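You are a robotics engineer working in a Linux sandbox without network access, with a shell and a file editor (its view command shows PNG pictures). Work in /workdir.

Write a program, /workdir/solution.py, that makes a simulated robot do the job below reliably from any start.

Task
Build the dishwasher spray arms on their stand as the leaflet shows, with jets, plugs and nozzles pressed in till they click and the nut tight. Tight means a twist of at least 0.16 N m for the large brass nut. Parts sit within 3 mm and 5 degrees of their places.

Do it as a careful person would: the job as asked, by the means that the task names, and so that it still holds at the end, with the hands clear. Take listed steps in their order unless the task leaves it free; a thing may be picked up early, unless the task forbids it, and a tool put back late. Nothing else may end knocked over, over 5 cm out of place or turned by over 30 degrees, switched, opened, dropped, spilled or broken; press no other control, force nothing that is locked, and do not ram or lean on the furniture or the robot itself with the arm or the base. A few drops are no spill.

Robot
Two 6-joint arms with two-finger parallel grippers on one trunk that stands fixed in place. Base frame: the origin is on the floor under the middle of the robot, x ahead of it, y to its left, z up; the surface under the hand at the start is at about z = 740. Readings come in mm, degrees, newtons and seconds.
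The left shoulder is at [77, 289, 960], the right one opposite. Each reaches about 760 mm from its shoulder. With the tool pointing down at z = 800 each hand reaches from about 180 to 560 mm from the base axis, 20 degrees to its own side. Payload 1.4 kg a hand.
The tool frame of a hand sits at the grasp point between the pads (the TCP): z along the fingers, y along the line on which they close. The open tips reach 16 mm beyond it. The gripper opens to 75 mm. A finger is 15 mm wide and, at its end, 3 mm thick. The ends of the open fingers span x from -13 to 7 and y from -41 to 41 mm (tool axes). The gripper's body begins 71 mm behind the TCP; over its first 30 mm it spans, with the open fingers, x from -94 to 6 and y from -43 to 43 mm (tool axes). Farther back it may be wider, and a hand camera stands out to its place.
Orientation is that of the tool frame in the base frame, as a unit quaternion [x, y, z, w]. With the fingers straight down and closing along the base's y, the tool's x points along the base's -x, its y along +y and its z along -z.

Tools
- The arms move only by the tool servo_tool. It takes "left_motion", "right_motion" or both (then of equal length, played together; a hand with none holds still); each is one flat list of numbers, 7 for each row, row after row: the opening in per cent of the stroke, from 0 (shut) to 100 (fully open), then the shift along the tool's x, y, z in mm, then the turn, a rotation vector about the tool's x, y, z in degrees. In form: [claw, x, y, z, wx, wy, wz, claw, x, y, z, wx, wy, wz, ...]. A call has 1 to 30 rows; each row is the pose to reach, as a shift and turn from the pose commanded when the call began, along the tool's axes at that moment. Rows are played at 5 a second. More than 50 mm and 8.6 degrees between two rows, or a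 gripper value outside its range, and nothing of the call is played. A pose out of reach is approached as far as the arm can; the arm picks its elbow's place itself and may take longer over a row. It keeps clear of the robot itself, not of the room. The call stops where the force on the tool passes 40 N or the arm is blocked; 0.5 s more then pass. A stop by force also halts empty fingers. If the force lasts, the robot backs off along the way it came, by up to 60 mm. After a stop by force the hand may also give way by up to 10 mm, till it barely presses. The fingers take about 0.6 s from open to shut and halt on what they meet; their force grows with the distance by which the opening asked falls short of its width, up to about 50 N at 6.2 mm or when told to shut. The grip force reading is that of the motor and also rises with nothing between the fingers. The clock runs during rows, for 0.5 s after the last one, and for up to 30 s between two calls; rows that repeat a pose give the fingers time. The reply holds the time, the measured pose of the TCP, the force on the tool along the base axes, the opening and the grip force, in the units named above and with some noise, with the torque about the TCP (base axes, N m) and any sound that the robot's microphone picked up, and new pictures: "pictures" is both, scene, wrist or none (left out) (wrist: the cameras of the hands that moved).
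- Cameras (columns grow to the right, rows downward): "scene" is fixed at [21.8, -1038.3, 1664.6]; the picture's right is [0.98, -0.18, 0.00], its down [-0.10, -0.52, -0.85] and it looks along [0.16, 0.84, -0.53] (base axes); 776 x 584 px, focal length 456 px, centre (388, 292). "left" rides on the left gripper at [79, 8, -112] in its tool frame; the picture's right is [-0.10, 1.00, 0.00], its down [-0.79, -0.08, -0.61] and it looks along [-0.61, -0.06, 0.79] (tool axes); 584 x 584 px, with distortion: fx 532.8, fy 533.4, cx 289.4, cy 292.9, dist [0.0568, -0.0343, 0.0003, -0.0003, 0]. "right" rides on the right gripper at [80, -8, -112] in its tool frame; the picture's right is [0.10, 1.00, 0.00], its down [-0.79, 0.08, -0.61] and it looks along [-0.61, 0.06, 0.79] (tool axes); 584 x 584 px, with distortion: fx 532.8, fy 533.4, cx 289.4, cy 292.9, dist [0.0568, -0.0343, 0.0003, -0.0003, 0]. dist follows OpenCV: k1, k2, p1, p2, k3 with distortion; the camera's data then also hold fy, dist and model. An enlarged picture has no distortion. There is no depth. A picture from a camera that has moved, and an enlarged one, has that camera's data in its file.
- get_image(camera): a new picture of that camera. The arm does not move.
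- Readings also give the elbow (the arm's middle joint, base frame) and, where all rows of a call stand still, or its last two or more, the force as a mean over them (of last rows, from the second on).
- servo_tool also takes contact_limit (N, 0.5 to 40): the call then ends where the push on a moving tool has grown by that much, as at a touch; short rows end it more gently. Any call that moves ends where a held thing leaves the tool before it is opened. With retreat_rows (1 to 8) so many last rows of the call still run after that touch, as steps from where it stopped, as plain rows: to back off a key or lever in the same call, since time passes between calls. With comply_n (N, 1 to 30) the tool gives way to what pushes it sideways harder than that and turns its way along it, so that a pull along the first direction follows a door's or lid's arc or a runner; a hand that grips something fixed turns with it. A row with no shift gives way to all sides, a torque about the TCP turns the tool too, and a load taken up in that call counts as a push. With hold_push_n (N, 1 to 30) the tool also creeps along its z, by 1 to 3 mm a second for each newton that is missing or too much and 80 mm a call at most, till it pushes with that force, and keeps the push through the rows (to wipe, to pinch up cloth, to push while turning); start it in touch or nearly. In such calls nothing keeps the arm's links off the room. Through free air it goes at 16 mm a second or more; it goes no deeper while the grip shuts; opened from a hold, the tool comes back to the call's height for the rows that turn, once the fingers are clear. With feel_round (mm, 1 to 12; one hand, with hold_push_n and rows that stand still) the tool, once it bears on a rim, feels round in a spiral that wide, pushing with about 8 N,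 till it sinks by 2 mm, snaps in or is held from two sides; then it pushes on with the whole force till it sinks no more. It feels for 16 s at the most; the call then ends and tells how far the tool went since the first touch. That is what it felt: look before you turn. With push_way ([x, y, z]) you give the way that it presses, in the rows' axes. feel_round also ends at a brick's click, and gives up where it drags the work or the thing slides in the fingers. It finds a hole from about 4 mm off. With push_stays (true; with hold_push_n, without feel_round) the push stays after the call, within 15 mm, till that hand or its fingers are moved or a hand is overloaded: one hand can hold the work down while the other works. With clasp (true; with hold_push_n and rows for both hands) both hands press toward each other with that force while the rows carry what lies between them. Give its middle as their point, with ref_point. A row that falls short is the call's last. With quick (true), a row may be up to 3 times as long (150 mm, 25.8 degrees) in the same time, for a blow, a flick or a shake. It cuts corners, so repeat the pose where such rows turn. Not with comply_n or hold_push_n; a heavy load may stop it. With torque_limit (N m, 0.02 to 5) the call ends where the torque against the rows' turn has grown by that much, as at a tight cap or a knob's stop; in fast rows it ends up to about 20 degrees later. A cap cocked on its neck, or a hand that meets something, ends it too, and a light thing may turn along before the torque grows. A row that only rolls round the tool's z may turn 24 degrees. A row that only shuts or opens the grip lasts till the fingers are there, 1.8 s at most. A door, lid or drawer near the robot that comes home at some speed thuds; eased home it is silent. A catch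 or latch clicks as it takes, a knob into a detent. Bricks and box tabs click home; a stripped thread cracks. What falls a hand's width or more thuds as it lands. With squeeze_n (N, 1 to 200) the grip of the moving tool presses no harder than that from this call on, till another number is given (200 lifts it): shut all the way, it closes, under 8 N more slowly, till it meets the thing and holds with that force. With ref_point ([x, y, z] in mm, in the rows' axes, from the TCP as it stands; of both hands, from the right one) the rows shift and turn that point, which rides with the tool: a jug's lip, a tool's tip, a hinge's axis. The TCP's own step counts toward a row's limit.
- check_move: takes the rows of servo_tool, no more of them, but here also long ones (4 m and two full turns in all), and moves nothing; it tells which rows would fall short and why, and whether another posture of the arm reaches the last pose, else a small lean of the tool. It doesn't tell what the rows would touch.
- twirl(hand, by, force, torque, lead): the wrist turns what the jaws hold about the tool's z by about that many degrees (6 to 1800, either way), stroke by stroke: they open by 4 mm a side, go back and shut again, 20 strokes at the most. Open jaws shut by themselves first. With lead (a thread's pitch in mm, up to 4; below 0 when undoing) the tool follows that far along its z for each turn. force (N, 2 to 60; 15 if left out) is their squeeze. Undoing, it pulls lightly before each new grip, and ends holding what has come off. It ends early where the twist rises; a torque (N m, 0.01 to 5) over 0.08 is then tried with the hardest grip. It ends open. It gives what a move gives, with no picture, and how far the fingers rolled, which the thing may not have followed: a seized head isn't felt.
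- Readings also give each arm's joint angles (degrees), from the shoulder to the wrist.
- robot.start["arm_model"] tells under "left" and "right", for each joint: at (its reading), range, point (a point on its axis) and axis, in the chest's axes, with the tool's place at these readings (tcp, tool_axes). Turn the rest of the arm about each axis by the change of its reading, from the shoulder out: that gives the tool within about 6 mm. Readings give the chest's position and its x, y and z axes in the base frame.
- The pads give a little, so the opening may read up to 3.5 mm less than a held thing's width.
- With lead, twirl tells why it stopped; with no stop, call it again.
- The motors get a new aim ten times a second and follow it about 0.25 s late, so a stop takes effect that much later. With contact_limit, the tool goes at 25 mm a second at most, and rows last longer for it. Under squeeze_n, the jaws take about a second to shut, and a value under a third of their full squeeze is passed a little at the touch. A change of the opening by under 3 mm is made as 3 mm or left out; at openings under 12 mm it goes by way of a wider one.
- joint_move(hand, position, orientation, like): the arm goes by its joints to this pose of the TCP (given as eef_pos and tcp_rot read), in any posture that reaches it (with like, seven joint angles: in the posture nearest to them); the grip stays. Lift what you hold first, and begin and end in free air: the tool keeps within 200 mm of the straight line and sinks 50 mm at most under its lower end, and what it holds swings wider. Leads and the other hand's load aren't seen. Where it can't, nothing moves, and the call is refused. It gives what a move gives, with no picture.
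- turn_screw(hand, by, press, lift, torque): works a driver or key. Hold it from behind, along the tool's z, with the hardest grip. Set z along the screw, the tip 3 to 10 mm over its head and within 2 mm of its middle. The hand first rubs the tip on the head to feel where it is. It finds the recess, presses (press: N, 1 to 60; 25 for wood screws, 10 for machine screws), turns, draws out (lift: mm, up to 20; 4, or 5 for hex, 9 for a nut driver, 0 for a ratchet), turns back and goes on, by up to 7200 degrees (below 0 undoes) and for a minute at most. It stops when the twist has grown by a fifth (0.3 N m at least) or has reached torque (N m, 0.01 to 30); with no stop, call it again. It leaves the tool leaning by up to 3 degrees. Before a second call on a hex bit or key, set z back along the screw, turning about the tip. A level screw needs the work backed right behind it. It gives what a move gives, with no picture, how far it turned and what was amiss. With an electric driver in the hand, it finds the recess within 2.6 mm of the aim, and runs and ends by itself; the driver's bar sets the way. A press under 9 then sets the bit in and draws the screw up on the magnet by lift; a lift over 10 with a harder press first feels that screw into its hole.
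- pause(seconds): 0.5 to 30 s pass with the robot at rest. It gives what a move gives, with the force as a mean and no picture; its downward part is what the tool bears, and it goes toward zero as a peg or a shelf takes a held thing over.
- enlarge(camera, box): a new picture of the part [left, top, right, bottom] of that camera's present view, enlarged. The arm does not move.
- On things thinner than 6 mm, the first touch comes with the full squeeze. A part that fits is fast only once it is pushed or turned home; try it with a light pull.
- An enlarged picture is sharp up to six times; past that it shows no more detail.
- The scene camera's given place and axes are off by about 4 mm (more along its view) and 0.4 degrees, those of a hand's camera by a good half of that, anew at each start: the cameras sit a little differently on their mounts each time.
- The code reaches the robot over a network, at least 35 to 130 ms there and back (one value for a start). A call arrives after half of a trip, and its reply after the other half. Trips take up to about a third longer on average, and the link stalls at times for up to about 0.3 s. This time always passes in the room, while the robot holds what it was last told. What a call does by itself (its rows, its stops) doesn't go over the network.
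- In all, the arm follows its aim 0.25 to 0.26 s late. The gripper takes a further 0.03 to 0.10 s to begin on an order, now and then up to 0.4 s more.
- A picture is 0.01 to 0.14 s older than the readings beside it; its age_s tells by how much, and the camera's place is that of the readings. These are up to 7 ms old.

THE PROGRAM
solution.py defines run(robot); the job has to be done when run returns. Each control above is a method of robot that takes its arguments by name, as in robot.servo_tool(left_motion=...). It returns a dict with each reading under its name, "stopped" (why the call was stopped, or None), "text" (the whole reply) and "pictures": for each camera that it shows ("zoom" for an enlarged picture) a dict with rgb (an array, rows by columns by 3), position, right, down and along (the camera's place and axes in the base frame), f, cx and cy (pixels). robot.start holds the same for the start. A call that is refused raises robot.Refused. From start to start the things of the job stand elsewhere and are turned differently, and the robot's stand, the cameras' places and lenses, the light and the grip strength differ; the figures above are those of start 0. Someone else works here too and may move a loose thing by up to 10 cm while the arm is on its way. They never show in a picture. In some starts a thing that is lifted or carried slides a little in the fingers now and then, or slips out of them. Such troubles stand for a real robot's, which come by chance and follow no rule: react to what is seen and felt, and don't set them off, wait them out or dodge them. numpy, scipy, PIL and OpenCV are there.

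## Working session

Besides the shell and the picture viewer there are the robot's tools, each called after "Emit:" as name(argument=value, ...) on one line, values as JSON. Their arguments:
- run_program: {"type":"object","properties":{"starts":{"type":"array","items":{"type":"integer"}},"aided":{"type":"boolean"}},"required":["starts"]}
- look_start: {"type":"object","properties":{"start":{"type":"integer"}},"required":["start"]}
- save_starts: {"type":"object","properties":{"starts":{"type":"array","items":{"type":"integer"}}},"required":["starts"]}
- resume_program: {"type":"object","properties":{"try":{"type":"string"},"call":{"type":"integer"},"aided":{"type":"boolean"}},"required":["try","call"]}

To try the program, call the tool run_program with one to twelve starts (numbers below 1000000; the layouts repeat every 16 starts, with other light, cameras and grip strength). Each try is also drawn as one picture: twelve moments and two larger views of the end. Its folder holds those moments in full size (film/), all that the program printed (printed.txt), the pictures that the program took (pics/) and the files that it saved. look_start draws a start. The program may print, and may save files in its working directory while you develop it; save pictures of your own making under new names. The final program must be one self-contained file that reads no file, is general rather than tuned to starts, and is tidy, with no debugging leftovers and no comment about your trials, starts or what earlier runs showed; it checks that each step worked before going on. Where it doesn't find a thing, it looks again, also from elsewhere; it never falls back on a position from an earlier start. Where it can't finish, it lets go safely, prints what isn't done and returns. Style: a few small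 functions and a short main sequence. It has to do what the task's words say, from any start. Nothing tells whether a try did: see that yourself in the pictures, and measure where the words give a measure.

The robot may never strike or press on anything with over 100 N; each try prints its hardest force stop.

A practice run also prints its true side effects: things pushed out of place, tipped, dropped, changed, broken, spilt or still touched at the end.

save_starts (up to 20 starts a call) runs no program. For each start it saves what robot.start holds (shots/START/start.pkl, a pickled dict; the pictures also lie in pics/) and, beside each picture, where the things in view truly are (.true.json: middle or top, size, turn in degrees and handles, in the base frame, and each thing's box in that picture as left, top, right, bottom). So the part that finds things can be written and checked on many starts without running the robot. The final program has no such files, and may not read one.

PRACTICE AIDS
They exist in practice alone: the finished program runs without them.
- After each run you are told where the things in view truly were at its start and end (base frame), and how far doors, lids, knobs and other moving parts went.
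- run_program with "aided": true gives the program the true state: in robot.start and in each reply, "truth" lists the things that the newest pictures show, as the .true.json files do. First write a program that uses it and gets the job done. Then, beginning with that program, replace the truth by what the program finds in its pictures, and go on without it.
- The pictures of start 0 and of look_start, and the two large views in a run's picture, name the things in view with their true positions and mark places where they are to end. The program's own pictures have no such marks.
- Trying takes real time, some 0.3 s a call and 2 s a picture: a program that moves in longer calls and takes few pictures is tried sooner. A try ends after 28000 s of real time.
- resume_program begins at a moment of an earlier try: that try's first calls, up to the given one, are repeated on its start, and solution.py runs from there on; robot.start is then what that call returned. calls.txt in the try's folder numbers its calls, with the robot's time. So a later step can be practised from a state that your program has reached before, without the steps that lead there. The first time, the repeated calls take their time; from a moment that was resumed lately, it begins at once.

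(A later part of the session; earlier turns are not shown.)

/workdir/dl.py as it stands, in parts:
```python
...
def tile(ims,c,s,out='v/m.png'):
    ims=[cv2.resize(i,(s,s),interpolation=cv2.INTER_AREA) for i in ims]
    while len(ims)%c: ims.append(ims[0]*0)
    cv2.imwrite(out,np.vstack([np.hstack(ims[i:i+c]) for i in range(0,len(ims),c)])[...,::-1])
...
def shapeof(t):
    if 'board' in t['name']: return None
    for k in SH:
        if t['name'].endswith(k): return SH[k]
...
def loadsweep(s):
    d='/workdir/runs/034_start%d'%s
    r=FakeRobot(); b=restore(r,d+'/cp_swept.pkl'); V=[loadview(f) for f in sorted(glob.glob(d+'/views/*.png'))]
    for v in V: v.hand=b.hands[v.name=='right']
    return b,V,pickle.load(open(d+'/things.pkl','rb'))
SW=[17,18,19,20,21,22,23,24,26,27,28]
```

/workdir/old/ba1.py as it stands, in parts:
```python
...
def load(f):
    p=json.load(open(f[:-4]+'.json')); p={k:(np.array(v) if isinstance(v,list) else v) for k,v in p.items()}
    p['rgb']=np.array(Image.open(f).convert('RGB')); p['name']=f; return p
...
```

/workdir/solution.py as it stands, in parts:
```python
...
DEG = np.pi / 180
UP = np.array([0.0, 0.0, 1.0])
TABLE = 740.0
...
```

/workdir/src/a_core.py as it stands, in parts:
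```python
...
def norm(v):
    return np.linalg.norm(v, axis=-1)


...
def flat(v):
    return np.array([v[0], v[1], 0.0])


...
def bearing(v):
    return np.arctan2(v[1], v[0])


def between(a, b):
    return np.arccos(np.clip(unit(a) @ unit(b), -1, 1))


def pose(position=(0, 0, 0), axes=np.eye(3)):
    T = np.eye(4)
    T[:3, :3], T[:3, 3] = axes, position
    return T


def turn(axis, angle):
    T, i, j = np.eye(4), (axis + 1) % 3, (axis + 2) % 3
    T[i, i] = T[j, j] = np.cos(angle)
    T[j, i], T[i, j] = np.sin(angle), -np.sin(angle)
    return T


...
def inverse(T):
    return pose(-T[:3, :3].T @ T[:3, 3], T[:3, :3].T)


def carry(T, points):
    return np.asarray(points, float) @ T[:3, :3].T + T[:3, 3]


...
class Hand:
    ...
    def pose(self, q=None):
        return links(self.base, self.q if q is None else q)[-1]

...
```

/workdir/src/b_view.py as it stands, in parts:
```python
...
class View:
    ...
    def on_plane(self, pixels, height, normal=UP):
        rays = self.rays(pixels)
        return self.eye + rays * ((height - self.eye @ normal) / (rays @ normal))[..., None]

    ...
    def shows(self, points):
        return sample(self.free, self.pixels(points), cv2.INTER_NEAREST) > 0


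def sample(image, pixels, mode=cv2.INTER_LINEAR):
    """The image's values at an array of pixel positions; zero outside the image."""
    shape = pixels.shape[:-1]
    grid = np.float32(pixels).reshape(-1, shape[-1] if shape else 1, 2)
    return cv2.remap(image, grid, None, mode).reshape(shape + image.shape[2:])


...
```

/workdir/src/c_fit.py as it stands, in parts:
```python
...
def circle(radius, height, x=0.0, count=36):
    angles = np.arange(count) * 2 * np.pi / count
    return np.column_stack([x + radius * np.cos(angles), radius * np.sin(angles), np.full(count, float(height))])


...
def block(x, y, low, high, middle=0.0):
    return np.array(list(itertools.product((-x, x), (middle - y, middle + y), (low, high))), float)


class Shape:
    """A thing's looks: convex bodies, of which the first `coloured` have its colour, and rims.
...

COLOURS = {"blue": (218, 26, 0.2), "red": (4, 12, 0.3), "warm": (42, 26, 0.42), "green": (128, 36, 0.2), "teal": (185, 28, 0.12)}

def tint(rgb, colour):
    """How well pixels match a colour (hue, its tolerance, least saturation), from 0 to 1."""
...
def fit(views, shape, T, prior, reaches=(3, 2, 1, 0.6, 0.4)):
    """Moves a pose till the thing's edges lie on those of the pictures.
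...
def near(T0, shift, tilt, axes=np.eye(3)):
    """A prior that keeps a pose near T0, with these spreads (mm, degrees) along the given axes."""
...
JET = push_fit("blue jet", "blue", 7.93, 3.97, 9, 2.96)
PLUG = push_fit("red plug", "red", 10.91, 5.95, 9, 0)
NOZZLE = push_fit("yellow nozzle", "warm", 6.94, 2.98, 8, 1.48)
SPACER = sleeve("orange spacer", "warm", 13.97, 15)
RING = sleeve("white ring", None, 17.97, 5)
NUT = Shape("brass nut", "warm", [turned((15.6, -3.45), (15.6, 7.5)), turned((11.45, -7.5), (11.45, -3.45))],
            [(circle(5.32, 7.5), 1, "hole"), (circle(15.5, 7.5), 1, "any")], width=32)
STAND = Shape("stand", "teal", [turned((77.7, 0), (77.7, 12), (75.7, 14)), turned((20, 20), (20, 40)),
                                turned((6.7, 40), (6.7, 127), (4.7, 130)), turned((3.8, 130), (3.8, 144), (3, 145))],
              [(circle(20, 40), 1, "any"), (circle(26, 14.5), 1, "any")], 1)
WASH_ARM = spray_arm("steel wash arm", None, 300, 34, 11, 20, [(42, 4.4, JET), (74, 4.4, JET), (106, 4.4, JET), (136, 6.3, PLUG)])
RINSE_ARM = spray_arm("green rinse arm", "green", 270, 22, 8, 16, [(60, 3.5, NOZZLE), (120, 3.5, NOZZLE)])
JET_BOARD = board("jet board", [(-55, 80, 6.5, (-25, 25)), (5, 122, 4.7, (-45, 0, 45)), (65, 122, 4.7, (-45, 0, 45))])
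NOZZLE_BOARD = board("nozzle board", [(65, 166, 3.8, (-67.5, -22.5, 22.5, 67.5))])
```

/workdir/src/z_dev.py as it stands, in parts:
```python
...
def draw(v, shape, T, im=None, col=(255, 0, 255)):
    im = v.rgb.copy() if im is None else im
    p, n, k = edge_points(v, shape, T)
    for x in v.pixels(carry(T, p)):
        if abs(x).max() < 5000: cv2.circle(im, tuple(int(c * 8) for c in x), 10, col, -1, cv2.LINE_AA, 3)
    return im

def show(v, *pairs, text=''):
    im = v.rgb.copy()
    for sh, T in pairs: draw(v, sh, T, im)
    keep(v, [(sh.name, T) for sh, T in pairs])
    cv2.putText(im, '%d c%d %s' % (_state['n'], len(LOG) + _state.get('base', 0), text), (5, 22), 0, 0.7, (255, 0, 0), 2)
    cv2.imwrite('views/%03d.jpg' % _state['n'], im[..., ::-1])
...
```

```bash
cd /workdir; python - <<'E'
import re
s=open('src/c_fit.py').read()
s=s.replace('[(-55, 80, 6.5, (-25, 25)), (5, 122, 4.7, (-45, 0, 45)), (65, 122, 4.7, (-45, 0, 45))]','[(-59, 82, 6.8, (-25, 25)), (1, 122, 4.8, (-45, 0, 45)), (61, 122, 4.8, (-45, 0, 45))]')
s=s.replace('[(65, 166, 3.8, (-67.5, -22.5, 22.5, 67.5))])','[(61, 166, 3.7, (-67.5, -22.5, 22.5, 67.5))])\nREST = Shape("arm rest", None, [block(155, 50, 0, 8)] + [block(3, 48, 8, 14) + (x, 0, 0) for x in (-90, 90)])')
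s=s.replace('"green": (128, 36, 0.2)','"green": (128, 36, 0.13)')
open('src/c_fit.py','w').write(s)
E
cat > src/e_find.py <<'E'


# ---------------------------------------------------------------- finding things

def cheapest(way):
    return way[0]


def patches(mask):
    """The middle (pixels), the area and the longer side of each connected patch of a mask."""
    _, _, stats, middles = cv2.connectedComponentsWithStats(np.uint8(mask))
    return middles[1:], stats[1:, 4], stats[1:, 2:4].max(1, initial=0)


def colour_mask(view, colour):
    return (tint(view.smooth, colour) > 0.5) & (view.free > 0)


def holes_seen(view):
    grey = view.smooth.mean(2)
    middles, areas, sides = patches((grey < 0.62 * cv2.morphologyEx(grey, cv2.MORPH_CLOSE, np.ones((27, 27)))) * view.free)
    return middles[(areas > 12) & (sides < 26) & (areas > 0.3 * sides ** 2)]


def circles_seen(view, radii, height, least):
    """The places on a level plane around which edges run at all of these radii, with their clearness."""
    steps = np.arange(-260.0, 260)
    spots = np.dstack([*np.meshgrid(steps, steps), np.zeros((520, 520))]) + view.on_plane(view.centre - (0, 60), height)
    pixels = view.pixels(spots)
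    image, free = sample(view.smooth, pixels), cv2.erode(sample(view.free, pixels, cv2.INTER_NEAREST), np.ones((7, 7)))
    slope = cv2.Sobel(image, -1, 1, 0) + 1j * cv2.Sobel(image, -1, 0, 1)
    edges = np.sum(slope ** 2, 2) / (np.sum(abs(slope) ** 2, 2) + 500) * free
    clearness = 1.0
    for radius in radii:
        offsets = np.arange(-int(radius) - 3, int(radius) + 4)
        offsets = offsets + 1j * offsets[:, None]
        band = np.exp(-(abs(offsets) - radius) ** 2)
        kernel = band / band.sum() * np.exp(2j * np.angle(offsets))
        clearness *= np.maximum(sum(cv2.filter2D(np.float32(part(edges)), -1, np.float32(part(kernel)))
                                    for part in (np.real, np.imag)), 0) ** (1 / len(radii))
    peaks = (clearness > least) & (clearness == cv2.dilate(clearness, np.ones((25, 25))))
    return list(zip(clearness[peaks], spots[peaks]))


def matches(clouds, pattern, yaws):
    """Level poses at which a pattern of points best covers some clouds of points on the table."""
    corner, score = np.array([-80, -900]), 0
    for cloud in clouds:
        counts = np.histogram2d(*((cloud[:, :2] - corner) / 2.5).T, (450, 720), ((-0.5, 449.5), (-0.5, 719.5)))[0]
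        score += cv2.dilate(np.float32(counts > 0), np.ones((3, 3)))
    score, found = cv2.GaussianBlur(np.sqrt(score), (0, 0), 1), []
    for yaw in yaws:
        total = sum(score[i:i + 290, j:j + 560] for i, j in np.rint(carry(turn(2, yaw), pattern)[:, :2] / 2.5 + 80).astype(int))
        cell = np.unravel_index(total.argmax(), total.shape)
        found.append((-total.max(), pose(flat(corner + 2.5 * np.add(cell, 80))) @ turn(2, yaw)))
    found.sort(key=cheapest)
    best = []
    for total, T in found:
        if total < 0.75 * found[0][0] and all(norm((T - S)[:3, 3]) > 15 or T[:3, 0] @ S[:3, 0] < 0.9 for S in best):
            best.append(T)
    return best[:4]


def guesses(views, shape, height, unclaimed):
    """Level poses that a large thing may have, and the points of it that a picture should show."""
    if shape is STAND:
        found = [found for view in views for found in circles_seen(view, [76.5], height + 13, 0.12)]
        found = [spot for _, spot in sorted(found, key=cheapest, reverse=True) if unclaimed(spot[None])]
        return [pose(flat(spot)) for spot in found[:4]], circle(70, 14)
    pattern = np.array([loop.mean(0) for loop, _, kind in shape.rims if kind == "hole" and norm(loop[0] - loop.mean(0)) < 8])
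    clouds = [view.on_plane(holes_seen(view), height + pattern[0, 2]) for view in views]
    if shape.colour:
        green = [view.on_plane(np.argwhere(colour_mask(view, shape.colour))[::7, ::-1], height + 4) for view in views]
        green = np.vstack(green + [np.zeros((1, 3))])
        clouds = [cloud[norm(cloud[:, None] - green[::len(green) // 3000 + 1]).min(1) < 12] for cloud in clouds]
    yaws = np.arange(0, 180 if shape.holes else 360, 1.5) * DEG
    return matches([cloud[unclaimed(cloud)] for cloud in clouds], pattern, yaws), pattern


def find_fixture(views, shape, height, unclaimed):
    """The pose of a large thing whose origin lies about at this height, and how well it fits."""
    poses, pattern = guesses(views, shape, height, unclaimed)
    fits = []
    for T in poses:
        T = pose(UP * height) @ T
        best = sorted(views, key=lambda view: -view.shows(carry(T, pattern)).sum() * view.scale(T[:3, 3]))[:3]
        best = [view for view in best if view.shows(carry(T, pattern)).mean() > 0.3]
        for roll in (0, 28, -28) if shape is RINSE_ARM else (0,):
            start = T @ pose((0, roll / 14, -abs(roll) / 6)) @ turn(0, roll * DEG)
            prior = near(start, (8, 8, 1.5 if shape.holes else 0.1), (12, 1, 3) if shape is RINSE_ARM else (0.1, 0.1, 3), T[:3, :3])
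            fits.append(fit(best, shape, start, prior, (5, 2.5, 1.5)) if best else (T, 0))
    return max(fits, key=lambda found: found[1], default=(None, 0))


SIZES = {JET: (90, 330), PLUG: (110, 620), NOZZLE: (70, 330), NUT: (330, 950), SPACER: (950, 1600)}


def parts_seen(view):
    """What looks like a small part in a picture: (how sure, shape, place)."""
    found = [(clearness, RING, spot - UP * 5) for clearness, spot in circles_seen(view, [18, 8.5], TABLE + 14, 0.2)
             if sample(view.smooth, view.pixels(spot + circle(13, 0))).min(1).mean() > 110]
    for colour in ("blue", "red", "warm"):
        mask = cv2.morphologyEx(np.uint8(colour_mask(view, colour)), cv2.MORPH_CLOSE, np.ones((5, 5)))
        for middle, area, side in zip(*patches(mask)):
            spot = view.on_plane(middle, TABLE + 13)
            scale, whole = view.scale(spot), view.shows(spot + circle(14, 0)).mean()
            found += [(whole, shape, spot) for shape, (least, most) in SIZES.items()
                      if shape.colour == colour and least < area / scale ** 2 < most and side / scale < 2 * shape.radius + 28]
    return [entry for entry in found if 200 < entry[2][0] < 760 and abs(entry[2][1]) < 640]
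E
cat > t.py <<'E'
from dl import *
NAMES={STAND:'stand',WASH_ARM:'wash arm',RINSE_ARM:'rinse arm',JET_BOARD:'jet board',NOZZLE_BOARD:'nozzle board'}
res={}; ims=[]
for s in SW[:int(sys.argv[1])]:
    b,V,tr_=loadsweep(s); t0=time.time()
    for W in (V[:12],):
        out=[]; found=[]
        def unclaimed(P):
            ok=carry(inverse(b.leaflet.T),P)[:,2]<-10
            for sh,T in found: ok&=(abs(carry(inverse(T),P))>abs(sh.cloud).max(0))[:,:2].any(1)
            return ok
        for sh,z in ((STAND,740),(RINSE_ARM,762),(WASH_ARM,765),(JET_BOARD,740),(NOZZLE_BOARD,740)):
            T,sc=find_fixture(W,sh,z,unclaimed); t=[t for t in tr_ if NAMES[sh] in t['name']]
            if T is None: out.append('NONE'); continue
            res[s,sh.name]=T; found.append((sh,T))
            out.append('%s %d r%d %.2f|'%((T[:2,3]-(t[0]['centre'][:2] if t else 0)).round().astype(int),(bearing(T[:3,0])/DEG-(t[0]['yaw'] if t else 0)+90)%180-90 if sh is not STAND else 0,between(T[:3,2],UP)/DEG,sc))
        print(s,*out,'%.0fs'%((time.time()-t0)),flush=True)
pickle.dump(res,open('fix.pkl','wb'))
E
timeout 500 python t.py 11
```

```text
17 [ 2 -3] 0 r0 0.46| [-2 -1] 0 r3 0.58| [ 1 -2] 0 r0 0.47| [1 0] 0 r0 0.58| [ 0 -3] 0 r0 0.56| 3s
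18 [ 0 -1] 0 r0 0.47| [ 1 -1] 0 r34 0.65| [ 2 -1] 0 r0 0.55| [ 0 -1] 0 r1 0.51| [ 0 -1] 0 r0 0.54| 4s
19 [ 2 -1] 0 r0 0.43| [ 2 -1] 0 r1 0.61| [ 2 -1] 0 r0 0.50| [-1  0] 0 r0 0.40| [0 0] 0 r0 0.31| 3s
20 [ 2 -1] 0 r0 0.48| [ 1 -1] 0 r2 0.56| [ 1 -1] 0 r0 0.61| [468 229] -89 r0 0.40| [ 491 -340] -88 r0 0.34| 4s
21 [2 1] 0 r0 0.52| [ 2 -1] 0 r2 0.70| [ 2 -1] 0 r0 0.70| [418 286] 86 r0 0.53| [ 434 -293] -88 r0 0.41| 3s
22 [1 1] 0 r0 0.50| [0 1] 0 r0 0.78| [0 1] 0 r0 0.70| [411 431] -87 r0 0.56| [ 419 -149] -89 r0 0.50| 3s
23 [ 1 -1] 0 r0 0.63| [ 1 -1] 0 r2 0.76| [ 1 -1] 0 r0 0.72| [411 274] 84 r0 0.64| [ 415 -292] 86 r0 0.63| 4s
24 [-1  1] 0 r0 0.33| [0 2] 0 r2 0.63| [1 2] 0 r0 0.50| [-2  1] 0 r1 0.52| [-2 -1] 0 r0 0.52| 3s
26 [2 0] 0 r0 0.43| [2 1] 0 r6 0.56| [ 1 -1] 0 r0 0.46| [1 0] 0 r0 0.48| [0 1] 0 r0 0.41| 4s
27 [ 2 -1] 0 r0 0.58| [ 1 -2] 0 r11 0.74| [ 1 -2] 0 r0 0.50| [413 224] -86 r0 0.63| [ 423 -349] -88 r0 0.62| 4s
28 [0 4] 0 r0 0.46| [2 2] 0 r1 0.67| [1 2] 0 r0 0.72| [-1  3] 0 r0 0.50| [0 4] 0 r0 0.47| 4s
```

```bash
cd /workdir; cat > t2.py <<'E'
from dl import *
res=pickle.load(open('fix.pkl','rb')); ims=[]
FX={sh.name:sh for sh in (STAND,RINSE_ARM,WASH_ARM,JET_BOARD,NOZZLE_BOARD)}
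for s in SW:
    b,V,tr_=loadsweep(s); t0=time.time(); P=[t for t in tr_ if shapeof(t)]
    def unclaimed(P):
        ok=carry(inverse(b.leaflet.T),P)[:,2]<-10
        for sh in (STAND,RINSE_ARM,WASH_ARM): ok&=(abs(carry(inverse(res[s,sh.name]),P))>abs(sh.cloud).max(0))[:,:2].any(1)
        return ok
    C=[(sc,sh,p,i) for i,v in enumerate(V[:12]) for sc,sh,p in parts_seen(v) if unclaimed(p[None])[0]]
    miss=[];wrong=[]; used=set()
    for t in P:
        m=[j for j,c in enumerate(C) if norm(c[2][:2]-t['centre'][:2])<11 and c[1].colour==shapeof(t).colour]; used|=set(m)
        if not m: miss.append((t['name'].split()[-1],t['centre']))
        elif any(C[j][1] is not shapeof(t) for j in m): wrong.append((t['name'].split()[-1],[(C[j][1].name.split()[-1],round(C[j][0],1)) for j in m]))
        elif shapeof(t) is RING: wrong.append([round(float(C[j][0]),2) for j in m])
    print(s,len(P),'miss',miss,'wrong',wrong,'\n    extra',[(c[1].name.split()[-1],round(float(c[0]),2),c[2][:2].round().tolist(),c[3]) for j,c in enumerate(C) if j not in used],'%.1fs'%(time.time()-t0),flush=True)
    if s in (21,23):
        for i in (5,11):
            im=V[i].rgb.copy()
            for k,sh in FX.items(): draw(V[i],sh,res[s,k],im)
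            ims.append(im)
tile(ims,4,480)
E
timeout 500 python t2.py | sed 's/np.float64//g; s/\.0\([],]\)/\1/g'
```

```text
17 16 miss [] wrong [[0.92, 0.94, 0.95], [0.67]] 
    extra [('ring', 0.3, [593, -212], 0), ('jet', 1, [644, 160], 0), ('ring', 0.21, [590, -298], 1), ('ring', 0.22, [585, -252], 1), ('ring', 0.3, [584, -213], 1), ('ring', 0.26, [431, -185], 1), ('ring', 0.21, [324, -118], 1), ('ring', 0.29, [378, -115], 1), ('ring', 0.21, [397, -97], 1), ('ring', 0.22, [324, -93], 1), ('ring', 0.23, [324, -80], 1), ('ring', 0.23, [400, -72], 1), ('ring', 0.24, [325, -60], 1), ('ring', 0.28, [387, -56], 1), ('ring', 0.22, [391, -21], 1), ('ring', 0.21, [334, -1], 1), ('ring', 0.22, [399, 32], 1), ('ring', 0.27, [404, 68], 1), ('plug', 1, [294, -123], 1), ('plug', 1, [289, -206], 1), ('ring', 0.32, [469, -439], 2), ('ring', 0.29, [406, -411], 2), ('ring', 0.3, [471, -444], 4), ('ring', 0.27, [517, -353], 4), ('ring', 0.27, [597, -348], 4), ('ring', 0.27, [654, -348], 4), ('ring', 0.3, [470, -430], 5), ('ring', 0.32, [591, -351], 5), ('ring', 0.21, [633, -351], 5), ('ring', 0.2, [516, -348], 5), ('ring', 0.2, [589, -305], 5), ('ring', 0.22, [636, -281], 5), ('ring', 0.21, [595, -254], 5), ('ring', 0.29, [587, -212], 5), ('spacer', 1, [524, -535], 5), ('ring', 0.36, [590, 233], 6), ('jet', 0.69, [639, 166], 6), ('ring', 0.21, [398, -101], 7), ('ring', 0.28, [394, -69], 7), ('ring', 0.34, [413, 70], 7), ('ring', 0.25, [418, 111], 7), ('ring', 0.23, [512, 220], 7), ('ring', 0.39, [464, 256], 7), ('ring', 0.31, [405, 267], 7), ('ring', 0.48, [465, 254], 8), ('ring', 0.2, [435, 259], 8), ('ring', 0.24, [522, 280], 8), ('ring', 0.22, [522, 311], 8), ('ring', 0.21, [530, 325], 8), ('ring', 0.32, [579, 328], 10), ('ring', 0.36, [556, 351], 10), ('ring', 0.39, [606, 372], 10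), ('ring', 0.32, [589, 236], 11), ('ring', 0.34, [521, 239], 11), ('ring', 0.49, [464, 260], 11), ('ring', 0.24, [589, 282], 11), ('ring', 0.25, [521, 284], 11), ('ring', 0.2, [460, 285], 11), ('ring', 0.41, [464, 311], 11), ('ring', 0.23, [546, 319], 11), ('ring', 0.38, [522, 330], 11), ('ring', 0.29, [583, 330], 11), ('ring', 0.36, [446, 350], 11), ('ring', 0.45, [560, 355], 11), ('ring', 0.39, [610, 374], 11), ('ring', 0.21, [481, 451], 11)] 4.4s
18 16 miss [] wrong [[0.93, 0.83, 0.93], ('spacer', [('nut', (0.7)), ('nut', (1.0)), ('nut', (1.0))]), [0.61, 0.61]] 
    extra [('ring', 0.2, [588, -227], 0), ('ring', 0.22, [682, -152], 0), ('plug', 0.86, [669, -273], 0), ('ring', 0.21, [432, -159], 1), ('ring', 0.23, [399, -49], 1), ('ring', 0.22, [375, -48], 1), ('ring', 0.25, [385, 95], 1), ('ring', 0.27, [406, -316], 2), ('ring', 0.45, [370, -269], 2), ('ring', 0.28, [604, -394], 4), ('ring', 0.32, [553, -364], 4), ('ring', 0.29, [580, -319], 4), ('ring', 0.25, [598, -386], 5), ('ring', 0.26, [551, -360], 5), ('ring', 0.29, [582, -324], 5), ('ring', 0.23, [582, -275], 5), ('ring', 0.54, [539, -257], 5), ('ring', 0.23, [590, -231], 5), ('ring', 0.27, [582, -182], 5), ('nozzle', 1, [539, -259], 5), ('nut', 0.47, [502, -508], 5), ('nozzle', 1, [604, -393], 5), ('ring', 0.36, [575, 287], 6), ('jet', 0.64, [612, 317], 6), ('ring', 0.22, [327, 14], 7), ('ring', 0.22, [406, 95], 7), ('ring', 0.22, [384, 96], 7), ('ring', 0.21, [386, 131], 7), ('ring', 0.33, [459, 247], 7), ('ring', 0.21, [422, 251], 7), ('ring', 0.21, [427, 225], 8), ('ring', 0.45, [455, 239], 8), ('ring', 0.21, [423, 252], 8), ('ring', 0.32, [508, 277], 8), ('ring', 0.2, [502, 306], 8), ('ring', 0.24, [411, 342], 8), ('ring', 0.36, [446, 394], 8), ('ring', 0.24, [560, 331], 10), ('ring', 0.33, [494, 368], 10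), ('ring', 0.36, [554, 373], 10), ('ring', 0.36, [520, 374], 10), ('ring', 0.24, [444, 396], 10), ('ring', 0.21, [584, 237], 11), ('ring', 0.34, [457, 240], 11), ('ring', 0.34, [509, 280], 11), ('ring', 0.32, [569, 288], 11), ('ring', 0.51, [449, 292], 11), ('ring', 0.25, [503, 328], 11), ('ring', 0.27, [569, 333], 11), ('ring', 0.48, [442, 342], 11), ('ring', 0.29, [557, 377], 11), ('ring', 0.27, [446, 388], 11)] 4.2s
19 16 miss [('jet', [567, 562, 748])] wrong [('spacer', [('nozzle', (0.8)), ('spacer', (1.0))]), ('nut', [('nozzle', (1.0)), ('nut', (1.0)), ('nozzle', (1.0)), ('nozzle', (1.0)), ('nozzle', (1.0))]), [0.93, 0.91], [0.75, 0.31]] 
    extra [('ring', 0.24, [580, -223], 0), ('ring', 0.24, [586, -129], 0), ('ring', 0.26, [521, -123], 0), ('ring', 0.24, [578, -82], 0), ('plug', 0.58, [708, -277], 0), ('nozzle', 0.67, [619, -157], 0), ('ring', 0.23, [370, -199], 1), ('ring', 0.2, [381, -167], 1), ('ring', 0.24, [405, 53], 1), ('nozzle', 0.64, [441, -271], 1), ('ring', 0.27, [580, -221], 5), ('ring', 0.44, [510, -193], 5), ('ring', 0.21, [588, -176], 5), ('ring', 0.22, [623, -164], 5), ('ring', 0.2, [588, -130], 5), ('ring', 0.22, [521, -124], 5), ('plug', 0.78, [659, -189], 5), ('plug', 1, [503, -490], 5), ('ring', 0.23, [682, -192], 6), ('ring', 0.25, [611, -150], 6), ('ring', 0.21, [585, -131], 6), ('ring', 0.25, [499, -49], 6), ('ring', 0.23, [674, 46], 6), ('ring', 0.23, [681, 97], 6), ('ring', 0.24, [703, 106], 6), ('ring', 0.3, [678, 138], 6), ('ring', 0.22, [704, 141], 6), ('plug', 0.75, [652, -175], 6), ('plug', 0.92, [684, -164], 6), ('nozzle', 0.86, [618, -152], 6), ('ring', 0.26, [402, 18], 7), ('ring', 0.28, [405, 53], 7), ('ring', 0.33, [414, 194], 7), ('ring', 0.3, [412, 198], 8), ('ring', 0.3, [413, 239], 8), ('ring', 0.25, [510, 338], 8), ('ring',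 0.33, [389, 398], 8), ('ring', 0.26, [407, 458], 8), ('ring', 0.21, [456, 423], 9), ('ring', 0.35, [494, 513], 9), ('ring', 0.22, [432, 517], 9), ('ring', 0.21, [595, 337], 10), ('ring', 0.49, [568, 344], 10), ('ring', 0.31, [492, 377], 10), ('ring', 0.35, [579, 388], 10), ('ring', 0.3, [525, 389], 10), ('ring', 0.23, [491, 401], 10), ('ring', 0.49, [461, 410], 10), ('ring', 0.24, [579, 433], 10), ('ring', 0.25, [519, 435], 10), ('ring', 0.32, [464, 462], 10), ('ring', 0.27, [520, 478], 10), ('ring', 0.28, [580, 480], 10), ('ring', 0.38, [501, 510], 10), ('ring', 0.23, [567, 531], 10), ('jet', 1, [563, 551], 10), ('ring', 0.24, [680, 137], 11), ('ring', 0.25, [525, 301], 11), ('ring', 0.2, [599, 335], 11), ('ring', 0.23, [436, 337], 11), ('ring', 0.37, [489, 372], 11), ('ring', 0.35, [465, 389], 11), ('ring', 0.34, [583, 391], 11), ('ring', 0.53, [465, 414], 11), ('ring', 0.21, [529, 483], 11), ('plug', 0.64, [470, 465], 11)] 4.7s
20 13 miss [] wrong [[0.87, 0.78], ('spacer', [('spacer', (1.0)), ('nut', (1.0))]), [0.56, 0.56, 0.36]] 
    extra [('ring', 0.23, [632, -14], 0), ('ring', 0.39, [334, -286], 1), ('ring', 0.36, [559, -274], 1), ('ring', 0.23, [562, -238], 1), ('ring', 0.28, [345, -117], 1), ('ring', 0.24, [278, -107], 1), ('ring', 0.62, [408, -51], 1), ('ring', 0.23, [325, 92], 1), ('nozzle', 0.58, [252, 14], 1), ('ring', 0.24, [352, -381], 2), ('ring', 0.23, [439, -355], 2), ('ring', 0.21, [551, -318], 2), ('ring', 0.63, [321, -271], 2), ('nozzle', 1, [349, -378], 2), ('nut', 1, [340, -444], 2), ('ring', 0.2, [420, -492], 3), ('ring', 0.2, [307, -458], 3), ('ring', 0.53, [337, -444], 3), ('nozzle', 1, [348, -381], 3), ('nozzle', 1, [329, -446], 3), ('nozzle', 1, [415, -485], 3), ('ring', 0.32, [422, -487], 4), ('ring', 0.23, [620, -426], 4), ('ring', 0.25, [553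, -407], 4), ('ring', 0.26, [480, -401], 4), ('ring', 0.21, [640, -373], 4), ('nozzle', 1, [419, -483], 4), ('ring', 0.34, [479, -394], 5), ('ring', 0.21, [563, -365], 5), ('ring', 0.28, [439, -359], 5), ('ring', 0.2, [554, -322], 5), ('ring', 0.33, [550, -264], 5), ('plug', 1, [609, -383], 5), ('nozzle', 0.31, [519, -538], 5), ('ring', 0.45, [540, 149], 6), ('ring', 0.3, [530, 187], 6), ('ring', 0.28, [493, 201], 6), ('ring', 0.26, [537, 232], 6), ('ring', 0.21, [359, 30], 7), ('ring', 0.22, [326, 92], 7), ('ring', 0.23, [384, 134], 7), ('ring', 0.34, [538, 149], 7), ('ring', 0.47, [392, 170], 7), ('ring', 0.3, [526, 178], 7), ('ring', 0.34, [469, 187], 7), ('ring', 0.26, [381, 206], 7), ('ring', 0.5, [411, 207], 7), ('ring', 0.45, [411, 257], 7), ('ring', 0.23, [353, 160], 8), ('ring', 0.38, [392, 172], 8), ('ring', 0.33, [467, 182], 8), ('ring', 0.27, [492, 200], 8), ('ring', 0.4, [410, 203], 8), ('ring', 0.21, [381, 209], 8), ('ring', 0.22, [499, 225], 8), ('ring', 0.25, [466, 230], 8), ('ring', 0.47, [410, 253], 8), ('ring', 0.32, [467, 272], 8), ('ring', 0.31, [527, 278], 8), ('ring', 0.22, [380, 306], 8), ('ring', 0.42, [418, 311], 8), ('ring', 0.4, [542, 148], 11), ('ring', 0.31, [531, 187], 11), ('ring', 0.29, [495, 204], 11), ('ring', 0.27, [470, 232], 11), ('ring', 0.22, [531, 233], 11), ('ring', 0.22, [610, 269], 11), ('ring', 0.22, [627, 273], 11), ('ring', 0.33, [469, 277], 11), ('ring', 0.29, [531, 277], 11), ('ring', 0.4, [422, 314], 11), ('ring', 0.36, [557, 319], 11)] 5.4s
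21 16 miss [] wrong [[0.88], ('spacer', [('nozzle', (1.0)), ('nut', (1.0)), ('spacer', (1.0))]), [0.3, 0.4, 0.9]] 
    extra [('ring', 0.27, [582, -341], 1), ('ring', 0.21, [354, -282], 1), ('ring', 0.28, [501, -269], 1), ('ring', 0.25, [534, -268], 1), ('ring', 0.3, [496, -228], 1), ('ring', 0.2, [501, -194], 1), ('ring', 0.22, [312, -114], 1), ('ring', 0.26, [303, -83], 1), ('ring', 0.28, [299, 56], 1), ('plug', 0.78, [554, -323], 1), ('nozzle', 1, [529, -263], 1), ('ring', 0.21, [559, -338], 2), ('ring', 0.23, [397, -336], 2), ('ring', 0.37, [357, -289], 2), ('ring', 0.23, [322, -278], 2), ('ring', 0.32, [491, -222], 2), ('ring', 0.46, [504, -426], 3), ('ring', 0.41, [363, -390], 3), ('nozzle', 1, [491, -425], 3), ('ring', 0.54, [510, -440], 4), ('ring', 0.36, [496, -418], 4), ('ring', 0.24, [574, -379], 4), ('ring', 0.2, [569, -371], 5), ('ring', 0.21, [496, -365], 5), ('ring', 0.23, [495, -320], 5), ('ring', 0.29, [492, -226], 5), ('plug', 1, [511, -463], 5), ('nut', 0.69, [506, -520], 5), ('ring', 0.25, [304, -85], 7), ('ring', 0.27, [300, 55], 7), ('ring', 0.26, [298, 90], 7), ('ring', 0.3, [486, 241], 7), ('ring', 0.23, [570, 242], 7), ('nozzle', 0.64, [208, 94], 7), ('ring', 0.32, [352, 234], 8), ('ring', 0.31, [475, 237], 8), ('ring', 0.35, [422, 243], 8), ('ring', 0.48, [359, 267], 8), ('ring', 0.2, [476, 272], 8), ('ring', 0.23, [449, 273], 8), ('ring', 0.26, [417, 289], 8), ('ring', 0.47, [361, 317], 8), ('ring', 0.34, [420, 337], 8), ('ring', 0.44, [384, 372], 8), ('ring', 0.21, [529, 315], 10), ('ring', 0.43, [500, 368], 10), ('plug', 0.61, [525, 289], 10), ('ring', 0.27, [478, 240], 11), ('ring', 0.27, [419, 290], 11)] 5.3s
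22 13 miss [] wrong [[0.93], ('spacer', [('nut', (1.0))]), [0.95]] 
    extra [('ring', 0.32, [526, -223], 0), ('ring', 0.21, [479, -216], 0), ('ring', 0.27, [524, -173], 0), ('ring', 0.23, [524, -140], 0), ('ring', 0.28, [478, -79], 0), ('nozzle', 0.61, [434, -64], 0), ('nozzle', 1, [526, -140], 0), ('ring', 0.3, [416, -281], 1), ('ring', 0.27, [478, -219], 1), ('ring', 0.27, [524, -171], 1), ('ring', 0.29, [525, -139], 1), ('ring', 0.5, [422, -67], 1), ('ring', 0.21, [240, -64], 1), ('nozzle', 1, [410, -62], 1), ('nozzle', 1, [425, -69], 1), ('nozzle', 1, [527, -139], 1), ('nozzle', 1, [412, -279], 1), ('nozzle', 0.61, [527, -223], 1), ('ring', 0.2, [418, -282], 2), ('ring', 0.21, [529, -233], 2), ('ring', 0.25, [481, -219], 2), ('nozzle', 1, [415, -283], 2), ('ring', 0.3, [534, -229], 5), ('ring', 0.27, [479, -218], 5), ('ring', 0.3, [528, -174], 5), ('ring', 0.27, [528, -140], 5), ('nozzle', 0.92, [414, -279], 5), ('nozzle', 1, [530, -140], 5), ('spacer', 1, [493, -479], 5), ('ring', 0.47, [422, -69], 7), ('ring', 0.25, [304, 35], 7), ('ring', 0.28, [299, 65], 7), ('nozzle', 1, [411, -60], 7), ('nozzle', 1, [425, -70], 7), ('ring', 0.31, [298, 210], 8), ('ring', 0.29, [304, 244], 8), ('ring', 0.21, [242, 273], 8), ('ring', 0.41, [270, 276], 8), ('ring', 0.25, [333, 332], 8), ('ring', 0.48, [359, 343], 8), ('ring', 0.44, [410, 344], 8), ('ring', 0.35, [414, 389], 8), ('ring', 0.32, [274, 394], 8), ('ring', 0.52, [355, 405], 8), ('ring', 0.2, [384, 424], 8), ('ring', 0.2, [350, 431], 8), ('ring', 0.26, [412, 434], 8), ('ring', 0.39, [350, 455], 8), ('ring', 0.39, [377, 457], 8), ('ring', 0.21, [408, 465], 8), ('ring', 0.24, [411, 388], 9), ('ring', 0.29, [267, 396], 9), ('ring', 0.46, [353, 403], 9), ('ring', 0.25, [409, 432], 9), ('ring', 0.22, [470, 436], 9), ('ring',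 0.46, [375, 450], 9), ('ring', 0.42, [350, 453], 9), ('ring', 0.35, [407, 476], 9), ('ring', 0.34, [468, 483], 9), ('ring', 0.39, [321, 511], 9), ('ring', 0.44, [512, 375], 10), ('ring', 0.34, [473, 391], 10), ('ring', 0.3, [521, 417], 10), ('ring', 0.26, [410, 436], 10), ('ring', 0.25, [471, 440], 10), ('ring', 0.2, [441, 470], 10), ('ring', 0.32, [408, 479], 10), ('ring', 0.33, [468, 482], 10), ('ring', 0.25, [492, 518], 10), ('ring', 0.21, [424, 304], 11), ('ring', 0.29, [411, 348], 11), ('ring', 0.37, [475, 397], 11), ('ring', 0.23, [474, 441], 11)] 4.7s
23 14 miss [] wrong [[0.58, 0.85, 0.83], ('spacer', [('nozzle', (1.0)), ('nozzle', (0.8)), ('nut', (0.8))]), [0.95]] 
    extra [('ring', 0.28, [290, -239], 1), ('ring', 0.23, [302, -114], 1), ('ring', 0.29, [301, -82], 1), ('ring', 0.33, [385, -445], 2), ('ring', 0.28, [428, -337], 2), ('ring', 0.2, [477, -271], 2), ('ring', 0.31, [479, -227], 2), ('plug', 0.47, [563, -339], 2), ('nozzle', 1, [427, -334], 2), ('nut', 1, [324, -378], 2), ('ring', 0.24, [394, -454], 3), ('ring', 0.26, [313, -452], 3), ('nut', 1, [319, -373], 3), ('plug', 1, [535, -616], 4), ('ring', 0.23, [569, -373], 5), ('ring', 0.25, [471, -369], 5), ('ring', 0.2, [611, -345], 5), ('ring', 0.25, [428, -336], 5), ('ring', 0.27, [511, -334], 5), ('ring', 0.2, [473, -320], 5), ('ring', 0.21, [476, -275], 5), ('ring', 0.3, [479, -230], 5), ('nozzle', 1, [428, -334], 5), ('nozzle', 0.53, [506, -524], 5), ('ring', 0.21, [590, -73], 6), ('ring', 0.33, [298, 59], 7), ('ring', 0.26, [299, 93], 7), ('ring', 0.22, [474, 172], 7), ('ring', 0.24, [406, 179], 7), ('ring', 0.43, [440, 190], 7), ('ring', 0.38, [383, 196], 7), ('ring', 0.34, [466, 226], 7), ('ring', 0.36, [405, 232], 7), ('ring', 0.24, [410, 276], 7), ('ring', 0.35, [442, 190], 8), ('ring', 0.32,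 [385, 197], 8), ('ring', 0.33, [465, 223], 8), ('ring', 0.36, [405, 229], 8), ('ring', 0.51, [350, 256], 8), ('ring', 0.25, [471, 272], 8), ('ring', 0.26, [410, 277], 8), ('ring', 0.49, [355, 307], 8), ('ring', 0.37, [414, 323], 8), ('ring', 0.4, [378, 327], 8), ('ring', 0.35, [466, 225], 11), ('ring', 0.27, [471, 270], 11), ('ring', 0.32, [413, 322], 11)] 4.3s
24 16 miss [] wrong [[0.41, 0.64], ('spacer', [('nut', (1.0)), ('nozzle', (1.0)), ('nozzle', (0.8)), ('nut', (1.0))]), [0.79, 0.92], ('nut', [('nozzle', (1.0)), ('nozzle', (1.0)), ('nut', (1.0))])] 
    extra [('ring', 0.34, [695, -281], 0), ('ring', 0.24, [654, -266], 0), ('ring', 0.27, [725, -150], 0), ('ring', 0.21, [511, -141], 0), ('ring', 0.21, [439, -57], 0), ('ring', 0.23, [442, -23], 0), ('plug', 0.78, [697, -281], 0), ('ring', 0.39, [421, -271], 1), ('ring', 0.22, [434, -227], 1), ('ring', 0.2, [514, -134], 1), ('ring', 0.25, [377, -49], 1), ('ring', 0.26, [377, -31], 1), ('ring', 0.26, [376, 28], 1), ('ring', 0.26, [377, 46], 1), ('ring', 0.24, [384, 84], 1), ('nut', 1, [355, 79], 1), ('ring', 0.23, [332, -317], 2), ('ring', 0.27, [433, -283], 2), ('ring', 0.25, [312, -282], 2), ('ring', 0.47, [515, -264], 2), ('ring', 0.21, [415, -439], 3), ('ring', 0.22, [343, -410], 3), ('ring', 0.35, [485, -365], 5), ('ring', 0.27, [650, -316], 5), ('ring', 0.52, [439, -296], 5), ('ring', 0.25, [699, -287], 5), ('ring', 0.36, [428, -278], 5), ('ring', 0.35, [737, -271], 5), ('ring', 0.21, [659, -264], 5), ('ring', 0.28, [620, -205], 5), ('ring', 0.27, [661, -174], 5), ('ring', 0.24, [732, -155], 5), ('plug', 1, [701, -292], 5), ('plug', 0.69, [734, -272], 5), ('spacer', 1, [521, -520], 5), ('ring', 0.39, [661, -176], 6), ('ring', 0.25, [440, -47], 6), ('ring', 0.26, [443, -16], 6), ('ring', 0.25, [456, 128], 6), ('ring',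 0.22, [458, 154], 6), ('plug', 0.44, [753, -237], 6), ('ring', 0.24, [377, -82], 7), ('ring', 0.26, [378, -46], 7), ('ring', 0.22, [438, -46], 7), ('ring', 0.23, [441, -20], 7), ('ring', 0.21, [377, -1], 7), ('ring', 0.2, [377, 37], 7), ('ring', 0.22, [377, 50], 7), ('ring', 0.26, [454, 122], 7), ('ring', 0.23, [456, 156], 7), ('ring', 0.27, [458, 165], 8), ('ring', 0.26, [481, 237], 8), ('ring', 0.46, [511, 307], 8), ('ring', 0.21, [531, 329], 8), ('ring', 0.25, [568, 335], 10), ('ring', 0.25, [636, 335], 10), ('ring', 0.4, [511, 359], 10), ('ring', 0.29, [665, 373], 10), ('ring', 0.3, [627, 379], 10), ('ring', 0.37, [568, 381], 10), ('ring', 0.41, [510, 408], 10), ('ring', 0.41, [628, 413], 10), ('ring', 0.31, [635, 289], 11), ('ring', 0.29, [577, 292], 11), ('ring', 0.23, [714, 303], 11), ('ring', 0.5, [513, 309], 11), ('ring', 0.3, [451, 310], 11), ('ring', 0.3, [635, 335], 11), ('ring', 0.24, [570, 337], 11), ('ring', 0.2, [452, 356], 11), ('ring', 0.36, [633, 380], 11), ('ring', 0.31, [568, 381], 11), ('ring', 0.22, [479, 403], 11), ('ring', 0.3, [623, 406], 11), ('jet', 1, [672, 371], 11)] 4.2s
26 16 miss [] wrong [[0.32, 0.91], ('spacer', [('nut', (1.0))]), [0.53]] 
    extra [('ring', 0.22, [538, -223], 0), ('ring', 0.23, [538, -178], 0), ('ring', 0.25, [473, -143], 0), ('ring', 0.3, [530, -119], 0), ('ring', 0.32, [389, -198], 1), ('ring', 0.26, [472, -143], 1), ('ring', 0.28, [403, -139], 1), ('ring', 0.29, [359, -33], 1), ('ring', 0.22, [291, -31], 1), ('nozzle', 1, [270, -108], 1), ('nozzle', 0.61, [333, -211], 1), ('ring', 0.26, [530, -271], 2), ('ring', 0.25, [391, -195], 2), ('ring', 0.23, [473, -143], 2), ('ring', 0.3, [566, -286], 5), ('ring', 0.2, [616, -277], 5), ('ring', 0.29, [530, -269], 5), ('ring', 0.3, [531, -131], 5), ('ring', 0.32, [602, -122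], 5), ('spacer', 1, [506, -497], 5), ('nozzle', 0.78, [615, -467], 5), ('ring', 0.21, [620, 16], 6), ('ring', 0.25, [626, 51], 6), ('ring', 0.23, [362, -24], 7), ('ring', 0.26, [353, 9], 7), ('ring', 0.21, [290, 57], 7), ('ring', 0.26, [345, 109], 7), ('ring', 0.34, [340, 146], 7), ('ring', 0.2, [409, 243], 7), ('ring', 0.21, [419, 277], 7), ('ring', 0.22, [282, 191], 8), ('ring', 0.26, [335, 192], 8), ('ring', 0.33, [307, 211], 8), ('ring', 0.29, [364, 287], 8), ('ring', 0.3, [511, 305], 8), ('ring', 0.2, [368, 322], 8), ('ring', 0.2, [426, 351], 8), ('ring', 0.49, [398, 353], 8), ('ring', 0.2, [398, 377], 8), ('ring', 0.36, [404, 402], 8), ('ring', 0.46, [414, 455], 8), ('ring', 0.46, [401, 400], 9), ('ring', 0.22, [432, 409], 9), ('ring', 0.34, [461, 416], 9), ('ring', 0.4, [412, 464], 9), ('ring', 0.24, [385, 465], 9), ('ring', 0.23, [518, 364], 10), ('ring', 0.35, [490, 371], 10), ('ring', 0.22, [492, 407], 10), ('ring', 0.24, [433, 408], 10), ('ring', 0.3, [521, 411], 10), ('ring', 0.31, [461, 419], 10), ('ring', 0.21, [496, 424], 10), ('ring', 0.36, [514, 447], 10), ('ring', 0.43, [412, 460], 10), ('ring', 0.25, [424, 327], 11), ('ring', 0.36, [453, 331], 11), ('ring', 0.27, [466, 378], 11), ('ring', 0.24, [464, 419], 11)] 4.3s
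27 15 miss [] wrong [[0.59, 0.94], ('spacer', [('nut', (1.0)), ('spacer', (1.0))]), [0.82, 0.83], ('nozzle', [('nozzle', (0.6)), ('nozzle', (1.0)), ('nut', (1.0))])] 
    extra [('ring', 0.4, [517, -310], 2), ('ring', 0.35, [481, -282], 2), ('plug', 0.28, [581, -364], 2), ('nozzle', 1, [505, -302], 2), ('nozzle', 0.67, [440, -362], 2), ('ring', 0.27, [426, -500], 3), ('ring', 0.2, [287, -426], 3), ('ring', 0.27, [483, -418], 4), ('ring', 0.21, [483, -387], 4), ('nozzle', 1, [602, -602], 4), ('ring', 0.3, [484, -420], 5), ('ring', 0.23, [483, -376], 5), ('ring', 0.26, [490, -329], 5), ('nut', 1, [516, -309], 5), ('nozzle', 0.64, [466, -459], 5), ('nozzle', 0.58, [506, -530], 5), ('ring', 0.21, [299, 9], 7), ('ring', 0.21, [491, 136], 7), ('ring', 0.36, [475, 186], 7), ('ring', 0.49, [356, 198], 7), ('ring', 0.21, [473, 233], 7), ('ring', 0.35, [414, 178], 8), ('ring', 0.34, [475, 181], 8), ('ring', 0.46, [356, 195], 8), ('ring', 0.26, [412, 225], 8), ('ring', 0.45, [353, 245], 8), ('ring', 0.37, [409, 273], 8), ('ring', 0.24, [437, 353], 11), ('ring', 0.24, [437, 366], 11)] 4.3s
28 16 miss [] wrong [[0.92, 0.52, 0.94, 0.95], [0.68, 0.65], ('nut', [('nut', (1.0)), ('nozzle', (1.0)), ('nut', (1.0))])] 
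    extra [('ring', 0.31, [527, -231], 0), ('ring', 0.26, [621, -81], 0), ('nut', 0.72, [578, -236], 0), ('ring', 0.27, [359, -128], 1), ('ring', 0.28, [351, -97], 1), ('ring', 0.2, [530, -281], 2), ('ring', 0.52, [424, -273], 2), ('ring', 0.35, [287, -268], 2), ('nozzle', 1, [412, -269], 2), ('ring', 0.2, [460, -428], 3), ('ring', 0.25, [532, -367], 4), ('ring', 0.4, [453, -404], 5), ('ring', 0.21, [617, -368], 5), ('ring', 0.21, [531, -324], 5), ('ring', 0.2, [531, -277], 5), ('ring', 0.3, [532, -232], 5), ('nozzle', 1, [455, -411], 5), ('nut', 0.86, [514, -525], 5), ('ring', 0.25, [580, 229], 6), ('ring', 0.32, [547, 239], 6), ('ring', 0.25, [626, 251], 6), ('ring', 0.22, [286, -2], 7), ('ring', 0.21, [356, -0], 7), ('ring', 0.28, [354, 48], 7), ('ring', 0.25, [355, 76], 7), ('ring', 0.21, [554, 184], 7), ('ring', 0.48, [406, 194], 7), ('ring', 0.32, [251, 208], 7), ('ring', 0.25, [580, 225], 7), ('ring', 0.33, [495, 234], 7), ('ring', 0.38, [552, 240], 7), ('ring', 0.22, [597, 257], 7), ('ring', 0.28, [553, 283], 7), ('plug', 1, [490, 200], 7), ('ring', 0.34, [405, 193], 8), ('ring', 0.33, [482, 235], 8), ('ring', 0.46, [424, 251], 8), ('ring', 0.25, [482, 277], 8), ('ring', 0.5, [422, 302], 8), ('ring', 0.35, [484, 238], 11), ('ring', 0.34, [545, 240], 11), ('ring', 0.21, [455, 251], 11), ('ring', 0.21, [483, 280], 11), ('ring', 0.27, [449, 285], 11), ('ring', 0.24, [543, 285], 11), ('ring', 0.36, [422, 306], 11), ('ring', 0.26, [452, 307], 11), ('ring', 0.3, [480, 329], 11), ('ring', 0.29, [541, 332], 11), ('ring', 0.31, [466, 357], 11)] 4.3s
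```

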